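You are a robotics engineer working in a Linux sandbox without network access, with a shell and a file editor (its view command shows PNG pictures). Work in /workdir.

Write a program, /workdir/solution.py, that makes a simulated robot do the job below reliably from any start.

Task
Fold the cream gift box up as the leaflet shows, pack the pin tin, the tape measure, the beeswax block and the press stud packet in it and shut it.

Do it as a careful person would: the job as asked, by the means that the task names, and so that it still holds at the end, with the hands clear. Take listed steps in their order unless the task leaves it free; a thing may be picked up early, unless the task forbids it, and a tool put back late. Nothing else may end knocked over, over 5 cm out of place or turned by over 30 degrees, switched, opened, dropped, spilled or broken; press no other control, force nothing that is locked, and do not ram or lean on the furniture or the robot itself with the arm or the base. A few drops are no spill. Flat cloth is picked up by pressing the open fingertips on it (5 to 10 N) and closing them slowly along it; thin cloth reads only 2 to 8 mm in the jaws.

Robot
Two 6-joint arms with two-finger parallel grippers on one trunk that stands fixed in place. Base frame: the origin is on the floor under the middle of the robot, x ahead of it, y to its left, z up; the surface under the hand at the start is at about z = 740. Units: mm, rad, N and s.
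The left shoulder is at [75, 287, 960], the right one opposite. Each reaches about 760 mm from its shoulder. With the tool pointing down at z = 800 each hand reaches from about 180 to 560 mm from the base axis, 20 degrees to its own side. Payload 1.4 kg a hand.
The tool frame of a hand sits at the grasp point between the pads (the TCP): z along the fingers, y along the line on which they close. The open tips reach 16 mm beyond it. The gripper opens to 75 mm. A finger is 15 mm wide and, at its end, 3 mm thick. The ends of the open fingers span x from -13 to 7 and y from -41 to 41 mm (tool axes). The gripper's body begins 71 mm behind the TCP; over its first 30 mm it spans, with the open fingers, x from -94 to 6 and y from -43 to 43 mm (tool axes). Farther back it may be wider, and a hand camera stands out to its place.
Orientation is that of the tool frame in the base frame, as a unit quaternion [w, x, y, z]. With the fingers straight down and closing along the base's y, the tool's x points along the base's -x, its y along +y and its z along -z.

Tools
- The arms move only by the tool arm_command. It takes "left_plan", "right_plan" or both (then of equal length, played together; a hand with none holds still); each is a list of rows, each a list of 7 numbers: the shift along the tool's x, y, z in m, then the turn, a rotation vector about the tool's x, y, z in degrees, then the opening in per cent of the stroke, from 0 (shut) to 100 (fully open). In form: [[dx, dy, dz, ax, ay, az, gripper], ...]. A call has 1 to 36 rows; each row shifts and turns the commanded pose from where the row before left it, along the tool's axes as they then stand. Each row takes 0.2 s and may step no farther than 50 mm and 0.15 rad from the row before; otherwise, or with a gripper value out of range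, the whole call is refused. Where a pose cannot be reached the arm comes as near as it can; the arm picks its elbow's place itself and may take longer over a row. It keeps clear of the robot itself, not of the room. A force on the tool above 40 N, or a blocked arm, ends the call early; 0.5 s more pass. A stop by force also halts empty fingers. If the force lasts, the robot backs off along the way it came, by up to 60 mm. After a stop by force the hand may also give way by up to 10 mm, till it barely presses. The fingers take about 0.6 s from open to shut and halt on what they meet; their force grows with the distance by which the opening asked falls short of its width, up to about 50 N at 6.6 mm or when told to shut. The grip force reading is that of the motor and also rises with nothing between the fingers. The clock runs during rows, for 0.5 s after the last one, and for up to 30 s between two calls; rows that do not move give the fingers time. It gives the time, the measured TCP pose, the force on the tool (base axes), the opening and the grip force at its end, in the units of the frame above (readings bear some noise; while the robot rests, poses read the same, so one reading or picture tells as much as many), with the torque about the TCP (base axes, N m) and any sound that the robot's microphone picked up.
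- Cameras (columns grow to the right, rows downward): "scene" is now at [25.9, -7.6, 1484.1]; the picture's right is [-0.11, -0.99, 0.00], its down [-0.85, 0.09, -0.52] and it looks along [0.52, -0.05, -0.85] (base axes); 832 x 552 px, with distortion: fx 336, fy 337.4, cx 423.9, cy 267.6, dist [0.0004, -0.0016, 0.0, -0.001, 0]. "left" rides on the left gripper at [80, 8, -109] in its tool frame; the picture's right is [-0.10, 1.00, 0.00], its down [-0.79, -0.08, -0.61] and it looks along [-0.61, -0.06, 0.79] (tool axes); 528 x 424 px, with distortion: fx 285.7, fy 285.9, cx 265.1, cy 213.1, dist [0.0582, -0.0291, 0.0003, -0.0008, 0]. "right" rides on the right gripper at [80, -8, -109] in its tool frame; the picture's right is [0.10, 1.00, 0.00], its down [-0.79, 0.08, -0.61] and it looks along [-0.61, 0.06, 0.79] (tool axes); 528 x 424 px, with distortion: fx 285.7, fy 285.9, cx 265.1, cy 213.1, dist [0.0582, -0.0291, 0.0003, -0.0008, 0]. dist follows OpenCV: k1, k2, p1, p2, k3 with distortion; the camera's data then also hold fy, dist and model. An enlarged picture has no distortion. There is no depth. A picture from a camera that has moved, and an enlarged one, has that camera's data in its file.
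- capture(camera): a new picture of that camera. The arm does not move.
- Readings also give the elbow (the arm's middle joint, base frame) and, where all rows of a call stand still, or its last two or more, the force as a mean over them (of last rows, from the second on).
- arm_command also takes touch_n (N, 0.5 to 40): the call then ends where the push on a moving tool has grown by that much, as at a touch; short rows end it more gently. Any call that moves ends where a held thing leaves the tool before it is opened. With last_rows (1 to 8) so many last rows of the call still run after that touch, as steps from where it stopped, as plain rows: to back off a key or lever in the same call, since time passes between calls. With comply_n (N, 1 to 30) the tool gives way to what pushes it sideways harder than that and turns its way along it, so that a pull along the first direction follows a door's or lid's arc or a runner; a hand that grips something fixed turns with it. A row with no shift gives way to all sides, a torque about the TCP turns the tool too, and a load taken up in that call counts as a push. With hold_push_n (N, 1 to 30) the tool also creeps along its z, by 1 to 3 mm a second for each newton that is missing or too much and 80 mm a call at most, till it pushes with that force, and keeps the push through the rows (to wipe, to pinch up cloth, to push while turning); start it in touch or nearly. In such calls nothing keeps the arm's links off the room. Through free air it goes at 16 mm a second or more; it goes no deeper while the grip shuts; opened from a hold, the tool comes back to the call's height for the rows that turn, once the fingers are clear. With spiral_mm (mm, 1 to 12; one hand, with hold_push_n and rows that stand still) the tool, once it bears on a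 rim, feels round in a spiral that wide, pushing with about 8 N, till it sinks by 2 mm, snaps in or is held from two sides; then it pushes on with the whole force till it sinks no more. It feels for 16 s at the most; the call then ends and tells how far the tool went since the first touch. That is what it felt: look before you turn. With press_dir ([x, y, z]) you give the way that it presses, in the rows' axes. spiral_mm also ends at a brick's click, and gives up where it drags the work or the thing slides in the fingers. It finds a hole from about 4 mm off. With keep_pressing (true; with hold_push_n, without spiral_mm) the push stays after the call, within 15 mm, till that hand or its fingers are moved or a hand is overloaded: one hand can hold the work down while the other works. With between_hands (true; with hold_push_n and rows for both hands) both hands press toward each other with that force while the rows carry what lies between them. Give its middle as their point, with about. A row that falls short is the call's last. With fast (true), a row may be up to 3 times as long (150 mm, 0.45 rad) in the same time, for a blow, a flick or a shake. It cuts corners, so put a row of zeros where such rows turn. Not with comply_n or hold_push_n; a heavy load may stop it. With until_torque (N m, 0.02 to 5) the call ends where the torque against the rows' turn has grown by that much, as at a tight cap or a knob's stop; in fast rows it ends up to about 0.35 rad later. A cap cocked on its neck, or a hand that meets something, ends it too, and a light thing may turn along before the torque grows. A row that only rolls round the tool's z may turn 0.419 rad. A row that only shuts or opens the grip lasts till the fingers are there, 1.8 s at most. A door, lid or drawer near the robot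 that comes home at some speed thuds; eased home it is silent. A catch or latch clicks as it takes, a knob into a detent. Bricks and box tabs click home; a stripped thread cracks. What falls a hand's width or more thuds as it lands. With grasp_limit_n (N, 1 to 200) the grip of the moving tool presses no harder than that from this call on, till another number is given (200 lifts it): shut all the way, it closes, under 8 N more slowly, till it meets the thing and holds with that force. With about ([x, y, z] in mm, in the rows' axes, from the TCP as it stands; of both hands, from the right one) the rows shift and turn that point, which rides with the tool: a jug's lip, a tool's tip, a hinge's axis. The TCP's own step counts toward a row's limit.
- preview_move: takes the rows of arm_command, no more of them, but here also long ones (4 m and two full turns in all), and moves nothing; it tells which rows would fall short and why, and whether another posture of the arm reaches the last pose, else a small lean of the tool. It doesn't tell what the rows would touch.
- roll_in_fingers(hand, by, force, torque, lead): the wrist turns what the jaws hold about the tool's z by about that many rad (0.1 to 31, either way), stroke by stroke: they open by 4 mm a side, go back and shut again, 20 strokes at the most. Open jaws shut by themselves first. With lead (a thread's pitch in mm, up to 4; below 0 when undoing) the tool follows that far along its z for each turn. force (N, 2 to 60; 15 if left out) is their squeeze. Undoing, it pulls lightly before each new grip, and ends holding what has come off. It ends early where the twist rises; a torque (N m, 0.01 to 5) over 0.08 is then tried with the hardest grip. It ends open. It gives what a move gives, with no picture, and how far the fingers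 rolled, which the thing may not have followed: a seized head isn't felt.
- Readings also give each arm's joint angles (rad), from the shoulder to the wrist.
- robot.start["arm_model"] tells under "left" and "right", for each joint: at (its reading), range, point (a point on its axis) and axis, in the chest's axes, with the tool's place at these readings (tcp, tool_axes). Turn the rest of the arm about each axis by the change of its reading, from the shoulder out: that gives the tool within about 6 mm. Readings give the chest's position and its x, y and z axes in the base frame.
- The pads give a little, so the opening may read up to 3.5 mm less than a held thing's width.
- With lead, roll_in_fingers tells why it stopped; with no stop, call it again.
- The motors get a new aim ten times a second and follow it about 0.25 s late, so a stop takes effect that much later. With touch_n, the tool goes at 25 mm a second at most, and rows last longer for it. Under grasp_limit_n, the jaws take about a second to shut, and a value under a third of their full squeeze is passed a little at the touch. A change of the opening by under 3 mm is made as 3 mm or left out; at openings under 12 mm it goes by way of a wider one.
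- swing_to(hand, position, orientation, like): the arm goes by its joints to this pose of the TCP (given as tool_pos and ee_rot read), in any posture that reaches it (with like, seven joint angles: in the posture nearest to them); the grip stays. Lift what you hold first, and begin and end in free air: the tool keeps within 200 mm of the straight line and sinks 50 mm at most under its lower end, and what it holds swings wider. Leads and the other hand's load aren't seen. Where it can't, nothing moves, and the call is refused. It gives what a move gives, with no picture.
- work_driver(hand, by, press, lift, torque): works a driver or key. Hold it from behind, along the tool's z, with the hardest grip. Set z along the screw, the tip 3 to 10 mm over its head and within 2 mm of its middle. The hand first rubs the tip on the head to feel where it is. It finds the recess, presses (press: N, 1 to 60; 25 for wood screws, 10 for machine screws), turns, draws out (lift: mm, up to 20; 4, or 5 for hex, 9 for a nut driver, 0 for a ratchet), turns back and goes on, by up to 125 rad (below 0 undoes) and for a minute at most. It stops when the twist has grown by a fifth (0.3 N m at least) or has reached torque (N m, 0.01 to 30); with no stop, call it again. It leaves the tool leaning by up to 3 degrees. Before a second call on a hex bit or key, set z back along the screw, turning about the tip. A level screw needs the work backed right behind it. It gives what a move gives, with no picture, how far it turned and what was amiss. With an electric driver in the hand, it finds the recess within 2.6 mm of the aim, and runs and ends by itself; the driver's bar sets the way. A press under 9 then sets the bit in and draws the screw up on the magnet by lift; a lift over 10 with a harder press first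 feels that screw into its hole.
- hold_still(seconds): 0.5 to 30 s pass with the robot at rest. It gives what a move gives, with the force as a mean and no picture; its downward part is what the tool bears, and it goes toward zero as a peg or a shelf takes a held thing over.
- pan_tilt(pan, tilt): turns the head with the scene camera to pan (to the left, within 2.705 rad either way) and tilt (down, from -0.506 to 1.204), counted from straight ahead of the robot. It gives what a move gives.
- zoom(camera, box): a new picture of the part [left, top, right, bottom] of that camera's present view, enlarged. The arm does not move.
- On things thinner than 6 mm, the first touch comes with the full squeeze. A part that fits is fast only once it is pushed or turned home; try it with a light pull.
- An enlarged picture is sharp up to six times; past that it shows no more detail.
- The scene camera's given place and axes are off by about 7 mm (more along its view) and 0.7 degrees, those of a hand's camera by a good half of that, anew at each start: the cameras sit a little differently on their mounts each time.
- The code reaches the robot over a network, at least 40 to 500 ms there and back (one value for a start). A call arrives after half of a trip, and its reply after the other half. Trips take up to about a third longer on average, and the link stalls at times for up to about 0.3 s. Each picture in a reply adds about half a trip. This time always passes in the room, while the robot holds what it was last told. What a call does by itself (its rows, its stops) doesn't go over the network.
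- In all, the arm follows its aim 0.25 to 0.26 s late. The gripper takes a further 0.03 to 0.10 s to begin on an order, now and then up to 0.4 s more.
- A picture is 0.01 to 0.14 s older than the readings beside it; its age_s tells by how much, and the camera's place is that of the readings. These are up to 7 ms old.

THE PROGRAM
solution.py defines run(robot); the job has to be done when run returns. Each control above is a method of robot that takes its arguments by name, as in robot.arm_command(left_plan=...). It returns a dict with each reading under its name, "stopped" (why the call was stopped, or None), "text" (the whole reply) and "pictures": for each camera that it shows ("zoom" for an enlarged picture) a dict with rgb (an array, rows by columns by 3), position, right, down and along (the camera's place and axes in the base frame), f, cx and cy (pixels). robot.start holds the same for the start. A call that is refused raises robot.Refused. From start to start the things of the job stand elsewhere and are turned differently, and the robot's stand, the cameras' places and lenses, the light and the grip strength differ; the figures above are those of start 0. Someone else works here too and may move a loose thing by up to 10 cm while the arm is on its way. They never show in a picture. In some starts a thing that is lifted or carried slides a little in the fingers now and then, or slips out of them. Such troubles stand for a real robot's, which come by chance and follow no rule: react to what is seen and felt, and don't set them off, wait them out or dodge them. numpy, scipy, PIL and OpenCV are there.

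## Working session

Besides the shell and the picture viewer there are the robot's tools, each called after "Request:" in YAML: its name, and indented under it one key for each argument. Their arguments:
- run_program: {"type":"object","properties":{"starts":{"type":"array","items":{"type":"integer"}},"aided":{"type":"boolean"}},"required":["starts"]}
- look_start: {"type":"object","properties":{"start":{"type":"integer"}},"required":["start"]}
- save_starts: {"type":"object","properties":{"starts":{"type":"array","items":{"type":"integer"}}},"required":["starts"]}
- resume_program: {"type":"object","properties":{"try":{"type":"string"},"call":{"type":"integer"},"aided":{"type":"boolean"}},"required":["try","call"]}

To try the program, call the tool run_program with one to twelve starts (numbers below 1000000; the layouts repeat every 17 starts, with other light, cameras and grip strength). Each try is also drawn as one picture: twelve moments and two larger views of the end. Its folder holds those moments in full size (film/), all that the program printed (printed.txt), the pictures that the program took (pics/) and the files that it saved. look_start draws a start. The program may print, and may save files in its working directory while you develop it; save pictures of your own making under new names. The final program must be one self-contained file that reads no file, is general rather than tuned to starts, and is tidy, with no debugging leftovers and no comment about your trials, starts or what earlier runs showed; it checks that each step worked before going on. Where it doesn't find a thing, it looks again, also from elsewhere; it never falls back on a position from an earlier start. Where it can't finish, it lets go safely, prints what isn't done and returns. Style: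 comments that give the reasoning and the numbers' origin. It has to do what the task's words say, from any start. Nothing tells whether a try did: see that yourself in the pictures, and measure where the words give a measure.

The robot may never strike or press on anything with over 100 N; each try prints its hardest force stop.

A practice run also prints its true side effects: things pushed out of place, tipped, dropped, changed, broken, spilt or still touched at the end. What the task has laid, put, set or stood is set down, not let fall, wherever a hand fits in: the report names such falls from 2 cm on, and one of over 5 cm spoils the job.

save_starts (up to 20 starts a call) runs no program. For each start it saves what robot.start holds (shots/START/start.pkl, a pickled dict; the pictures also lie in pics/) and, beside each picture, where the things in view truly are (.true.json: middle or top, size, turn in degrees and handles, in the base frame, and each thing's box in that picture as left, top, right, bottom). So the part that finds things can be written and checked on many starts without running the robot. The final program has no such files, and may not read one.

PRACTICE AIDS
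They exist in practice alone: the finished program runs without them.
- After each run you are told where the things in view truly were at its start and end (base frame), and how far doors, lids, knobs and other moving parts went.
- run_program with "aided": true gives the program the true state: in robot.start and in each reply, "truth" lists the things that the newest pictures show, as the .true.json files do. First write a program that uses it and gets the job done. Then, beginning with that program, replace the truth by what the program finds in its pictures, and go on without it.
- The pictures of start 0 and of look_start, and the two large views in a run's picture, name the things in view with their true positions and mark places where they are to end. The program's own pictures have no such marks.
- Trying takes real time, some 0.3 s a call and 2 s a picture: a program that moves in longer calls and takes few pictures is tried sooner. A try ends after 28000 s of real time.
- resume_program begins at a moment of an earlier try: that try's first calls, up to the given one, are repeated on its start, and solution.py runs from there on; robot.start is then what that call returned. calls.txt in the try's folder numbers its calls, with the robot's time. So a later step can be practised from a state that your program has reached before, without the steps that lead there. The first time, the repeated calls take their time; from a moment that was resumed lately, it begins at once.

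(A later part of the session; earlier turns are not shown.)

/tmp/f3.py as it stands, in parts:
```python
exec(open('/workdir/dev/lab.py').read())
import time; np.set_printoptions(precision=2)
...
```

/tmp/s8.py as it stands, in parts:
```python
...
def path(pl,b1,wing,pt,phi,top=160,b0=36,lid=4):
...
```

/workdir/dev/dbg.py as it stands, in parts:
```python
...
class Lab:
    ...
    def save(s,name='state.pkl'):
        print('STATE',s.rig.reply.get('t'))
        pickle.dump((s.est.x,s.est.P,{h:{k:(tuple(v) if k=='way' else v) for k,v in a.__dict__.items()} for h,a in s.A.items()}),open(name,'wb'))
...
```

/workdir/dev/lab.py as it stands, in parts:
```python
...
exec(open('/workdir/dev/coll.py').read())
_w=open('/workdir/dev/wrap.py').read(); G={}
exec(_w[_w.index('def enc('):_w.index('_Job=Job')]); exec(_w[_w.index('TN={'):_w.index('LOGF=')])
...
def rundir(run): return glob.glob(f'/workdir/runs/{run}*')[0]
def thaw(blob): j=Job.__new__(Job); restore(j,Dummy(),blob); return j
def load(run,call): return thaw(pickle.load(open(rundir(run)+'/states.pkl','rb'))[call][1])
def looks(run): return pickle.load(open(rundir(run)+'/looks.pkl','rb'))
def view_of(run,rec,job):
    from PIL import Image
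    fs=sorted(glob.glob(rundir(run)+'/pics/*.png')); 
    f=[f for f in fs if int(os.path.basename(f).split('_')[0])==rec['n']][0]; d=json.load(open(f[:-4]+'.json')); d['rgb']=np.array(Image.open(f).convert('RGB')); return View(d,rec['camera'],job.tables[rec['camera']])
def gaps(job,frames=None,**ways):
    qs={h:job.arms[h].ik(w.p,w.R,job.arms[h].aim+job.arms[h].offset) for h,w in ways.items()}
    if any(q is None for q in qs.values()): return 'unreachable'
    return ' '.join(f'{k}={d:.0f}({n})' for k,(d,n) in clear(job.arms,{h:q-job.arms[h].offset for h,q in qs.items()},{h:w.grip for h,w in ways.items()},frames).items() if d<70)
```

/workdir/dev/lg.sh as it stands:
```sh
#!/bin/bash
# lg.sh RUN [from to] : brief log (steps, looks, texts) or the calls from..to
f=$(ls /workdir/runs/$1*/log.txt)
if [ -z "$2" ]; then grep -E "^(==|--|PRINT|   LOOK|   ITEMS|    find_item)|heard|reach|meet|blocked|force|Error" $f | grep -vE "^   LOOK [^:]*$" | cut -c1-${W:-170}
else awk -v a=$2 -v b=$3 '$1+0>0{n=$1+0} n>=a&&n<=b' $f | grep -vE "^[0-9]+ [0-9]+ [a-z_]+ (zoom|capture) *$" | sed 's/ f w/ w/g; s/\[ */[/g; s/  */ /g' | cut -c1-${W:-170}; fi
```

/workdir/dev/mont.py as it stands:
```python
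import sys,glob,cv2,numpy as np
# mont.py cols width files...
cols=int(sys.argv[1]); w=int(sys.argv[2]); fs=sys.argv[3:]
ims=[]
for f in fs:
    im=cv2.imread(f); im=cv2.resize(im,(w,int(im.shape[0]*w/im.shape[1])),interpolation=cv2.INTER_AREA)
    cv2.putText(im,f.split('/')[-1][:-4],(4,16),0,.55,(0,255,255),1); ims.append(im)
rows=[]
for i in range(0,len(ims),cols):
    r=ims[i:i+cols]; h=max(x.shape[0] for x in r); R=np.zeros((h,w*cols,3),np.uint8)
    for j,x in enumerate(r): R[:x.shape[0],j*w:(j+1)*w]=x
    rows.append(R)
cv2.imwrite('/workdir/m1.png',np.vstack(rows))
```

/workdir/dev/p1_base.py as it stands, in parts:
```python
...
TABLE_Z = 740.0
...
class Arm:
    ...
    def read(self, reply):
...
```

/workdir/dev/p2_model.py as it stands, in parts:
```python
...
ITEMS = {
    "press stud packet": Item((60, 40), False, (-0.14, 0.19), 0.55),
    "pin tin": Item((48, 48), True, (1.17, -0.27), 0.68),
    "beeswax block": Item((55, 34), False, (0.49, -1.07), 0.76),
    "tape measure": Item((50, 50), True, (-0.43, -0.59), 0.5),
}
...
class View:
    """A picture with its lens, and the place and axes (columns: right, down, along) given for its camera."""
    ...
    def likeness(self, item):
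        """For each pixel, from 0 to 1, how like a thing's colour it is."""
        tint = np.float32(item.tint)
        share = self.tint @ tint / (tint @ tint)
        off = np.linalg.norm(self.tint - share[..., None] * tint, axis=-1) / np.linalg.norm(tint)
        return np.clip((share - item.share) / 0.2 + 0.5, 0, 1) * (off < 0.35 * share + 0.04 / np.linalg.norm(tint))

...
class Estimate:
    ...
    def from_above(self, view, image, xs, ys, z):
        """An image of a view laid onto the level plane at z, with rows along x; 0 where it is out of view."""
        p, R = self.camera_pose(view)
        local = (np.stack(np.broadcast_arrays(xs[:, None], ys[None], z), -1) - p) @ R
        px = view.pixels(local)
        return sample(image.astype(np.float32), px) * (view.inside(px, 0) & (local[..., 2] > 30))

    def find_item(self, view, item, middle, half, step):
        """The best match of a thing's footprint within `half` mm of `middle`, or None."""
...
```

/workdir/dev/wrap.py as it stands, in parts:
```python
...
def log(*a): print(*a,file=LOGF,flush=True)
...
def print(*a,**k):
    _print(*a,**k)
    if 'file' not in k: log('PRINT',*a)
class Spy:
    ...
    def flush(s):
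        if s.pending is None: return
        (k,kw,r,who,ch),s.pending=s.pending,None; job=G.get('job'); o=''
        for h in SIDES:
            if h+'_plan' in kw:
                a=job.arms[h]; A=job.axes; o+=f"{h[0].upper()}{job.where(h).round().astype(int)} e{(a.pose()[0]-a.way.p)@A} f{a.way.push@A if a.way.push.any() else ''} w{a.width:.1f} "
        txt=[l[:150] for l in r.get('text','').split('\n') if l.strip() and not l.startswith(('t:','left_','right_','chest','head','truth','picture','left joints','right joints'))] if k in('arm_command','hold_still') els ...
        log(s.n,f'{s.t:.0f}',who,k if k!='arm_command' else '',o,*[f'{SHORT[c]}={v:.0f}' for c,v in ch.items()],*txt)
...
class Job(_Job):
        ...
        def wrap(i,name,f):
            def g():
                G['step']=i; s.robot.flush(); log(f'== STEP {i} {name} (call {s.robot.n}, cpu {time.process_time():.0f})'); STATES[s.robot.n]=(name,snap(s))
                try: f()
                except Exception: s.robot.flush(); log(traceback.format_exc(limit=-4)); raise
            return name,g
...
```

```bash
cd /workdir; W=200 dev/lg.sh 067 | head -120; ls runs | tail -5; ls runs/067*/ ; ls runs/067*/pics | tail -20; tail -5 runs/067*/calls.txt | cut -c1-200
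```

```text
== STEP 0 find the flat box (call 0, cpu 1)
== STEP 1 calibrate the arms (call 5, cpu 5)
== STEP 2 choose the place of work (call 29, cpu 8)
== STEP 3 clear the place of work (call 30, cpu 8)
   ITEMS press[463 189]135 s0.50 d[10. -1.] pin[375 257]0 s0.72 d[12.  0.] beeswax[645 233]78 s0.80 d[ 9. -1.] tape[285 197]0 s0.72 d[ 8. -4.]
== STEP 4 slide the box there (call 31, cpu 9)
== STEP 5 calibrate the arms there (call 45, cpu 10)
== STEP 6 fold up the near side wall (call 68, cpu 12)
-- lift_wall near (call 78)
   LOOK [ 388.8 -109.5    9.5] d[10.8 -1.5  0.5] near:20>17/20 nbe:25>25/28
-- push_wall near 156 (call 108)
   LOOK [ 395.  -110.5   11.2] d[11.  -1.5  0.2] near:73>65/66 nfe:-30>-1/-1 nbe:-30>-5/8
-- push_wall near 162 (call 139)
   LOOK [ 395.1 -110.7   11.3] d[11.1 -0.7  0.3] near:95>96/97 nfe:-30>-42/-43 nbe:-30>-43/-43
== STEP 7 fold up the far side wall (call 156, cpu 15)
-- lift_wall far (call 165)
   LOOK [ 395.1 -112.    10.6] d[11.1 -1.   0.6] far:23>23/24 ffe:25>34/35
-- push_wall far 156 (call 193)
215 486 push_wall  L[60 19 42] e[20.2 -0.4  3.4] f[-6.5 -0.  -6. ] w44.5  far=96 front=-3 rim=2 stops so far: 1 stopped in row 2 (left hand): the arm was blocked (hand on something outside); the comma
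<run_path>.Trouble: stopped in row 2 (left hand): the arm was blocked (hand on something outside); the commanded pose is now the measured one
PRINT Trying to fold up the far side wall: stopped in row 2 (left hand): the arm was blocked (hand on something outside); the commanded pose is now the measured one
-- stand_back (call 215)
== STEP 7 fold up the far side wall (call 223, cpu 17)
   LOOK [ 385.8 -110.7   14.3] d[10.8 -0.7  0.3] far:23>23/57
   LOOK [ 385.8 -110.6   14.3] d[10.8 -0.6  0.3] far:23>23/57
   LOOK [ 385.6 -110.8   14.3] d[10.6 -0.8  0.3] far:23>23/57
-- push_wall far 156 (call 233)
256 559 push_wall  L[57 26 32] e[24.7  6.2 -5.9] f[-5.2 -0.  -7.4] w43.7  far=96 ffe=30 front=-2 rim=1 stops so far: 2 stopped in row 2 (left hand): the arm was blocked (hand on something outside); th
<run_path>.Trouble: stopped in row 2 (left hand): the arm was blocked (hand on something outside); the commanded pose is now the measured one
PRINT Trying to fold up the far side wall: stopped in row 2 (left hand): the arm was blocked (hand on something outside); the commanded pose is now the measured one
-- stand_back (call 256)
== STEP 7 fold up the far side wall (call 264, cpu 18)
   LOOK [ 372.2 -111.7   19.4] d[11.2 -0.7  0.4] far:23>23/57
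   LOOK [ 372.  -111.7   19.4] d[11.  -0.7  0.4] far:23>23/57
   LOOK [ 372.  -111.8   19.4] d[11.  -0.8  0.4] far:23>23/57
-- push_wall far 156 (call 274)
   LOOK [ 364.3 -112.5   21.8] d[10.3 -1.5 -0.2] far:78>93/91 ffe:-30>-8/-6 fbe:-30>-19/-19
== STEP 8 fold in the near back ear (call 307, cpu 20)
-- fold_ear right near back ear 159 0 (call 343)
   LOOK [ 387.7 -108.8   13.5] d[10.7 -1.8  0.5] nbe:88>84/84
== STEP 9 fold in the far back ear (call 365, cpu 22)
-- fold_ear right far back ear 159 0 (call 365)
   LOOK [ 387.6 -109.    13.5] d[10.6 -1.   0.5] fbe:88>85/85 nbe:84>84/84
== STEP 10 fold in the near front ear (call 387, cpu 23)
   LOOK [ 387.8 -108.9   13.5] d[10.8 -0.9  0.5] nbe:84>85/84
   LOOK [ 387.8 -108.9   13.5] d[10.8 -0.9  0.5] nbe:85>85/84
   LOOK [ 387.7 -108.9   13.5] d[10.7 -0.9  0.5] nbe:85>85/84
-- fold_ear left near front ear 159 0 (call 399)
   LOOK [ 388.1 -108.9   13.3] d[11.1 -0.9  0.3] nfe:88>89/88 nbe:85>83/84
== STEP 11 fold in the far front ear (call 421, cpu 25)
-- fold_ear left far front ear 159 0 (call 421)
   LOOK [ 387.9 -109.    13.4] d[10.9 -1.   0.4] ffe:88>91/88 nfe:89>87/88 nbe:83>84/84
== STEP 12 fold up the front wall (call 443, cpu 26)
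   LOOK [ 387.2 -109.4   13.5] d[10.2 -1.4  0.5] front:30>40/38 ffe:91>86/88 nfe:87>84/88 nbe:84>89/84
== STEP 13 roll the inner wall over and lock its tabs (call 468, cpu 27)
-- roll_inner_wall (call 468)
-- lock_tabs (call 494)
500 1096 lock_tabs  L[ 1 79  4] e[ 1.2  2.2 -7.7] f[  0.   0. -10.] w6.6  inner=92 rim=88 heard: click, click stops so far: 2
   LOOK [ 387.9 -109.4   13.2] d[10.9 -1.4  0.2] nbe:89>87/84
== STEP 14 fold up the back wall with the lid (call 508, cpu 28)
   LOOK [ 388.  -109.4   13.2] d[11.  -1.4  0.2] nbe:87>85/84
   LOOK [ 388.5 -109.6   13.4] d[10.5 -1.6  0.4] nbe:85>85/84
   LOOK [ 362.7 -111.4  -12. ] d[11.7 -1.4  0. ] nbe:85>84/84
   LOOK [ 366.9 -112.7  -11.1] d[11.9 -1.7 -0.1] back:30>36/90 lid:6>5/5 nbe:84>99/86
== STEP 15 fold in the lid's near wing (call 537, cpu 30)
-- bend near wing 0 (call 537)
   LOOK [361.  -51.5  16.3] d[10.  -1.5  0.3] tilt1.0 nbe:99>87/86
   LOOK [366.2 -49.8  -6.1] d[11.2 -0.8  0.9] tilt1.0 back:36>30/33 flap:-0>-0/-10 nbe:87>89/86 nw:89>95/87
== STEP 16 fold in the lid's far wing (call 555, cpu 32)
-- bend far wing 0 (call 555)
   LOOK [365.3  -3.2 -30.4] d[13.3  4.8  1.6] back:30>30/37 flap:-0>-0/-10 nbe:89>80/86 nw:95>88/87
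   LOOK [368.7 -10.  -30.1] d[12.7 -1.   1.9] tilt1.0 back:30>31/39 lid:5>4/-5 flap:-0>-0/-12 fw:89>89/91 nbe:80>84/86 nw:88>94/87
== STEP 17 fold in the lid's flap (call 570, cpu 33)
-- bend flap 0 (call 570)
   LOOK [356.5 -74.  -11.3] d[10.5 -2.  -0.3] tilt1.0 lid:4>4/-5 flap:-0>-0/-12 nbe:84>94/85 nw:94>90/87
   LOOK [365.6 -68.3  -8.2] d[10.6 -2.3 -0.2] tilt1.0 lid:4>4/-5 flap:-0>-0/-12 nbe:94>82/85 nw:90>89/87
   LOOK [366.  -66.1  -6.4] d[13.  -1.1  0.6] tilt1.0 back:30>24/32 lid:4>4/-5 flap:-0>-0/-12 nbe:82>96/85 nw:89>94/87
-- bend flap 4 (call 590)
   LOOK [364.1 -63.1  -6.1] d[13.1 -1.1  0.9] tilt1.0 back:24>22/29 lid:4>4/-4 flap:61>58/61 nbe:96>87/85 nw:94>89/87
== STEP 18 let go of the tray (call 600, cpu 36)
== STEP 19 pack the four things (call 604, cpu 36)
   LOOK [362.1 -63.9  -6.6] d[10.1 -1.9  0.4] back:22>22/28 lid:4>4/-5 nbe:87>86/84 nw:89>87/87
   ITEMS press[465 189]135 s0.50 d[12. -1.] pin[375 257]0 s0.72 d[12.  0.] beeswax[645 233]78 s0.80 d[ 9. -1.] tape[287 197]0 s0.71 d[10. -4.]
-- pick press stud packet (call 606)
    find_item [462 195] 132 s0.72
-- put (call 618)
   LOOK [362.2 -64.1  -6.6] d[10.2 -2.1  0.4] back:22>22/28 lid:4>4/-5 nbe:86>83/84 nw:87>88/87
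   ITEMS press[462 195]132 s0.72 d[ 76. 303.] pin[375 257]0 s0.72 d[12.  0.] beeswax[645 233]78 s0.80 d[ 9. -1.] tape[287 197]0 s0.71 d[10. -4.]
    raise Trouble(f"the {self.side} hand cannot reach {np.round(way.p)}")
<run_path>.Trouble: the left hand cannot reach [440. -20. 970.]
PRINT Trying to pack the four things: the left hand cannot reach [440. -20. 970.]
-- stand_back (call 637)
== STEP 19 pack the four things (call 642, cpu 39)
   LOOK [362.2 -64.   -6.6] d[10.2 -2.   0.4] back:22>22/28 lid:4>3/-5 nbe:83>82/84 nw:88>88/87
   ITEMS press[462 195]132 s0.72 d[ 76. 303.] pin[375 257]0 s0.72 d[12.  0.] beeswax[645 233]78 s0.80 d[ 9. -1.] tape[287 197]0 s0.71 d[10. -4.]
    raise Trouble(f"the {self.side} hand cannot reach {np.round(way.p)}")
<run_path>.Trouble: the left hand cannot reach [440. -20. 970.]
PRINT Trying to pack the four things: the left hand cannot reach [440. -20. 970.]
-- stand_back (call 646)
== STEP 19 pack the four things (call 651, cpu 41)
   LOOK [362.2 -64.   -6.6] d[10.2 -2.   0.4] back:22>22/28 lid:3>3/-5 nbe:82>82/84 nw:88>88/87
   ITEMS press[462 195]132 s0.72 d[ 76. 303.] pin[375 257]0 s0.72 d[12.  0.] beeswax[645 233]78 s0.80 d[ 9. -1.] tape[287 197]0 s0.71 d[10. -4.]
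    raise Trouble(f"the {self.side} hand cannot reach {np.round(way.p)}")
<run_path>.Trouble: the left hand cannot reach [440. -20. 970.]
PRINT Trying to pack the four things: the left hand cannot reach [440. -20. 970.]
-- stand_back (call 655)
PRINT Not done: pack the four things; shut the lid
063_start1
064_start1
065_start1
066_start1
067_start1
calls.txt
film
film.png
log.txt
looks.pkl
pics
printed.txt
solution.py
states.pkl
672_left.json
672_left.png
696_zoom.json
696_zoom.png
697_zoom.json
697_zoom.png
699_left.json
699_left.png
705_zoom.json
705_zoom.png
706_zoom.json
706_zoom.png
708_left.json
708_left.png
714_zoom.json
714_zoom.png
715_zoom.json
715_zoom.png
717_left.json
717_left.png
656 1463.6 s arm_command
657 1465.5 s arm_command
658 1466.6 s arm_command
659 1468.3 s arm_command
660 1470.8 s arm_command
```

```bash
cd /workdir; ls runs/067*/pics | grep png | tr '\n' ' '; python3 dev/mont.py 2 800 runs/067_start1/pics/696_zoom.png runs/067_start1/pics/697_zoom.png runs/067_start1/pics/699_left.png runs/067_start1/pics/672_left.png; cat runs/067_start1/pics/697_zoom.json; grep -n -E "zoom|capture" runs/067_start1/calls.txt | tail -12
```

```text
000_left.png 000_right.png 000_scene.png 005_scene.png 006_zoom.png 011_right.png 013_right.png 016_right.png 018_right.png 024_left.png 030_left.png 033_left.png 037_left.png 039_zoom.png 041_zoom.png 044_zoom.png 060_zoom.png 062_right.png 065_right.png 070_right.png 074_right.png 080_left.png 082_left.png 085_left.png 088_left.png 090_zoom.png 093_zoom.png 101_zoom.png 137_zoom.png 172_zoom.png 192_zoom.png 196_zoom.png 198_zoom.png 202_zoom.png 233_zoom.png 266_zoom.png 268_zoom.png 276_zoom.png 310_zoom.png 312_zoom.png 319_zoom.png 355_zoom.png 358_zoom.png 360_zoom.png 372_zoom.png 374_zoom.png 386_zoom.png 388_zoom.png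 393_zoom.png 416_zoom.png 439_zoom.png 442_zoom.png 444_zoom.png 452_zoom.png 475_zoom.png 498_zoom.png 524_zoom.png 565_zoom.png 567_zoom.png 574_zoom.png 579_zoom.png 595_zoom.png 601_zoom.png 614_zoom.png 616_zoom.png 630_zoom.png 635_zoom.png 640_zoom.png 651_zoom.png 661_zoom.png 666_zoom.png 667_zoom.png 672_left.png 696_zoom.png 697_zoom.png 699_left.png 705_zoom.png 706_zoom.png 708_left.png 714_zoom.png 715_zoom.png 717_left.png {"position": [20.5, -6.7, 1478.9], "right": [-0.101, -0.9949, 0.0], "down": [-0.8868, 0.09, -0.4533], "along": [0.451, -0.0458, -0.8914], "f": 935.3, "cx": 608.9, "cy": 288.1, "age_s": 0.053}605:605 1372.5 s zoom
606:606 1373.6 s zoom
611:611 1381.9 s capture
634:634 1427.2 s zoom
635:635 1428.4 s zoom
637:637 1432.4 s capture
643:643 1441.7 s zoom
644:644 1442.9 s zoom
646:646 1446.8 s capture
652:652 1456.4 s zoom
653:653 1457.6 s zoom
655:655 1461.7 s capture
```

View /workdir/m1.png

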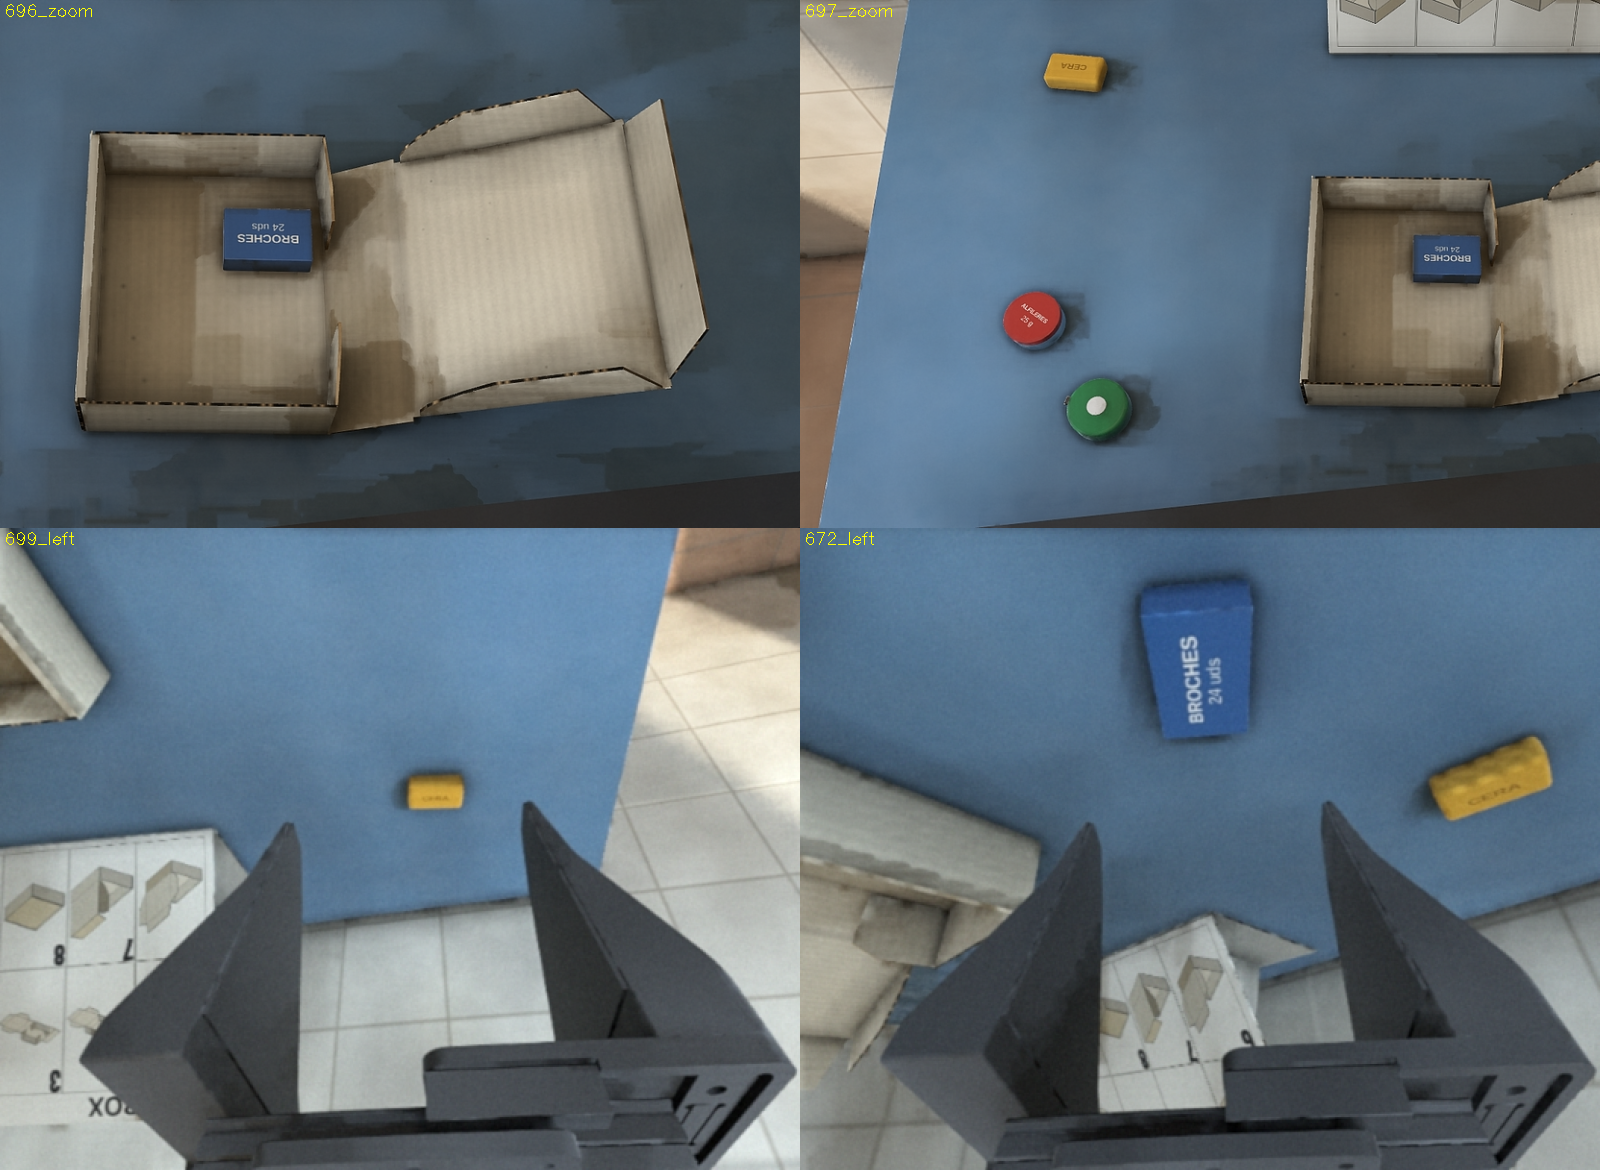

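```bash
cd /workdir; python3 - <<'E'
s=open('dev/lab.py').read()
i=s.index('def view_of'); k=s.index('def gaps')
s=s[:i]+'''def pic_of(run,n):
    fs=[f for f in sorted(glob.glob(rundir(run)+'/pics/*.png'),key=lambda f:int(os.path.basename(f).split('_')[0])) if not os.path.basename(f).startswith('000')]
    ns=[int(l.split()[0]) for l in open(rundir(run)+'/calls.txt') if l.split()[-1] in('zoom','capture')]
    return dict(zip(ns[::-1],fs[::-1]))[n]
def view_of(run,rec,job):
    from PIL import Image
    f=pic_of(run,rec['n']); d=json.load(open(f[:-4]+'.json')); d['rgb']=np.array(Image.open(f).convert('RGB')); return View(d,rec['camera'],job.tables[rec['camera']])
'''+s[k:]
open('dev/lab.py','w').write(s)
s=open('dev/wrap.py').read()
s=s.replace("'left joints','right joints'))","'left joints','right joints','stops so far'))")
open('dev/wrap.py','w').write(s)
E
cat > /tmp/a.py <<'E'
exec(open('/workdir/dev/lab.py').read())
np.set_printoptions(precision=2)
L=looks('067')
for rec in L:
    if rec['fn']=='find_item' and rec['args'][0][0]==(60,40):
        job=thaw(rec['state']); v=view_of('067',rec,job); T=rec['things']['press stud packet']
        c=np.array(T['centre'][:2])+[11,-1.5]
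        xs,ys=c[0]+np.arange(-14,14,2.),c[1]+np.arange(-14,14,2.)
        t=np.dstack([job.est.from_above(v,v.tint[...,k],xs,ys,TABLE_Z+18) for k in(0,1)]).reshape(-1,2)
        g=job.est.from_above(v,v.log[...,1],xs,ys,TABLE_Z+18)-job.tables[rec['camera']][1]
        xs,ys=c[0]+np.arange(-60,60,2.),c[1]+np.arange(-60,60,2.)
        t2=np.dstack([job.est.from_above(v,v.tint[...,k],xs,ys,TABLE_Z) for k in(0,1)]).reshape(-1,2)
        print(rec['n'],pic_of('067',rec['n'])[-14:],c,np.median(t,0),np.median(g),'around',np.median(t2,0),job.tables[rec['camera']])
E
python3 /tmp/a.py; ls shots; ls shots/0 shots/0/*; cat /tmp/f3.py; ls /tmp/*.py
```

```text
31 s/041_zoom.png [464.  188.5] [-0.12  0.16] -0.0051777363 around [-0.01 -0.01] [4.4  4.64 4.83]
606 s/667_zoom.png [464.  188.5] [-0.11  0.16] -0.010141611 around [-0.01 -0.01] [4.4  4.64 4.83]
611 s/672_left.png [464.  188.5] [-0.11  0.18] -0.2526145 around [-0.    0.01] [4.53 4.83 5.04]
635 s/697_zoom.png [ 397.  -109.5] [-0.05  0.14] -0.23142505 around [ 0.33 -0.36] [4.4  4.64 4.83]
637 s/699_left.png [ 397.  -109.5] [0. 0.] -4.827608 around [0. 0.] [4.53 4.83 5.04]
644 s/706_zoom.png [ 397.  -109.5] [-0.05  0.14] -0.22941971 around [ 0.33 -0.36] [4.4  4.64 4.83]
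646 s/708_left.png [ 397.  -109.5] [0. 0.] -4.827608 around [0. 0.] [4.53 4.83 5.04]
653 s/715_zoom.png [ 397.  -109.5] [-0.05  0.13] -0.22995067 around [ 0.33 -0.36] [4.4  4.64 4.83]
655 s/717_left.png [ 397.  -109.5] [0. 0.] -4.827608 around [0. 0.] [4.53 4.83 5.04]
0
1
10
11
12
13
14
15
16
2
3
4
5
6
7
8
9
shots/0/start.pkl

shots/0:
pics
start.pkl

shots/0/pics:
000_left.json
000_left.png
000_left.true.json
000_right.json
000_right.png
000_right.true.json
000_scene.json
000_scene.png
000_scene.true.json
exec(open('/workdir/dev/lab.py').read())
import time; np.set_printoptions(precision=2)
for s in range(17):
    st=pickle.load(open(f'/workdir/shots/{s}/start.pkl','rb')); T=[t for t in json.load(open(f'/workdir/shots/{s}/pics/000_scene.true.json'))['things'] if t['name']=='cream gift box']
    class R: start=st
    j=Job(R); v=View(st['pictures']['scene'],'scene',j.tables['scene']); j.zoom=lambda *a:v; j.park=j.look=lambda *a:None; j.turn_head=lambda *a:setattr(j,'scene',v)
    try: j.find_blank()
    except Trouble as e: print(e)
    j.choose_place()
    print(s,(j.place*[1,1,57.3]-[(*t['centre'][:2],t['yaw']%360-180) for t in T][0]).round(),j.goal[0],*[np.r_[np.exp(t[1]).round(),t[0]-t[1],t[2]-t[1]] for t in j.tables.values()])
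/tmp/a.py
/tmp/c.py
/tmp/d.py
/tmp/f1.py
/tmp/f2.py
/tmp/f3.py
/tmp/f4.py
/tmp/q.py
/tmp/s1.py
/tmp/s2.py
/tmp/s3.py
/tmp/s4.py
/tmp/s5.py
/tmp/s6.py
/tmp/s7.py
/tmp/s8.py
/tmp/s9.py
```

```bash
cd /workdir; cat > /tmp/b.py <<'E'
exec(open('/workdir/dev/lab.py').read())
np.set_printoptions(precision=2)
for s in range(17):
    st=pickle.load(open(f'/workdir/shots/{s}/start.pkl','rb'))
    class R: start=st
    j=Job(R); o=f'{s:2d} '
    T={t['name']:t for t in json.load(open(f'/workdir/shots/{s}/pics/000_scene.true.json'))['things']}
    v=View(st['pictures']['scene'],'scene',j.tables['scene'])
    for name,item in ITEMS.items():
        if name not in T: o+='   --   '; continue
        f=j.est.find_item(v,item,(450,120),(250,330),2)
        o+=f'| {f.score:.2f} {np.linalg.norm(f.xy-T[name]["centre"][:2]):3.0f} ' if f else '| none     '
        if name.startswith('press'):
            c=f.xy if f and np.linalg.norm(f.xy-T[name]["centre"][:2])<30 else np.array(T[name]['centre'][:2])
            xs,ys=c[0]+np.arange(-14,14,2.),c[1]+np.arange(-14,14,2.)
            t=np.dstack([j.est.from_above(v,v.tint[...,k],xs,ys,TABLE_Z+18) for k in(0,1)]).reshape(-1,2)
            xs,ys=c[0]+np.arange(-70,70,2.),c[1]+np.arange(-70,70,2.)
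            t2=np.dstack([j.est.from_above(v,v.tint[...,k],xs,ys,TABLE_Z) for k in(0,1)]).reshape(-1,2)
            o+=f'{np.median(t,0)} ar{np.median(t2,0)} '
    print(o)
E
python3 /tmp/b.py
```

```text
 0 | 0.48  13 [-0.03  0.09] ar[ 0.01 -0.02] | 0.78   6 | 0.66   9 | 0.65   9 
 1 | 0.51  23 [-0.05  0.11] ar[-0.01  0.  ] | 0.80  23 | none     | 0.71  16 
 2 | 0.65  15 [-0.06  0.12] ar[-0.    0.01] | 0.68  13 | 0.79  14 | 0.68  15 
 3 | 0.66  22 [-0.05  0.12] ar[-0.01  0.04] | 0.76  30 | 0.65  21 | 0.67  22 
 4 | 0.70  11 [-0.13  0.15] ar[-0.01  0.02] | 0.83   9 | 0.82   7 | 0.49   9 
 5 | 0.57 294 [ 0.25 -0.2 ] ar[ 0.23 -0.16] | 0.61   5 | 0.60   3 | 0.61   4 
 6 | 0.66  18 [-0.08  0.14] ar[-0.01  0.01] | 0.76  18 | 0.81  14 | 0.68  16 
 7 | 0.37   8 [0.07 0.02] ar[-0.04  0.05] | 0.68   6 | 0.64   7 | 0.66   4 
 8 | 0.63   4 [-0.07  0.12] ar[-0.03  0.01] | 0.72  11 | 0.75   2 | 0.62   6 
 9 | 0.58  10 [-0.05  0.11] ar[ 0.03 -0.04] | 0.82  11 | 0.75  10 | 0.66  11 
10 | 0.51   9 [-0.07  0.12] ar[-0.01  0.01] | 0.77   4 | 0.77   8 | 0.61  12 
11 | 0.84   9 [-0.16  0.21] ar[-0.02  0.04] | 0.71   8 | none     | none     
12 | 0.45   6 [0.09 0.04] ar[-0.01  0.05] | 0.75   1 | 0.76   3 | 0.61   7 
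13 | 0.47  18 [-0.01  0.09] ar[ 0.01 -0.01] | 0.60  23 | 0.83  18 | 0.71  24 
14 | 0.65  13 [-0.09  0.13] ar[0.   0.01] | 0.68  17 | 0.76  13 | 0.65  13 
15 | 0.59   4 [-0.08  0.12] ar[-0.01  0.02] | 0.62   8 | 0.68   6 | 0.64   2 
16 | 0.53   9 [-0.04  0.12] ar[-0.02  0.01] | none     | 0.70  12 | 0.66  10 
```

```bash
cd /workdir; cat > /tmp/b.py <<'E'
exec(open('/workdir/dev/lab.py').read())
from PIL import Image
ims=[]
for s in (5,0,3,7,12,13):
    st=pickle.load(open(f'/workdir/shots/{s}/start.pkl','rb'))
    class R: start=st
    j=Job(R)
    v=View(st['pictures']['scene'],'scene',j.tables['scene'])
    l=v.likeness(ITEMS['press stud packet'])
    ims.append(np.hstack([v.rgb,np.dstack([np.uint8(l*255)]*3)])[100:480])
Image.fromarray(np.vstack(ims)).resize((1100,1500)).save('/workdir/m1.png')
E
python3 /tmp/b.py
```

```text
(no output)
```

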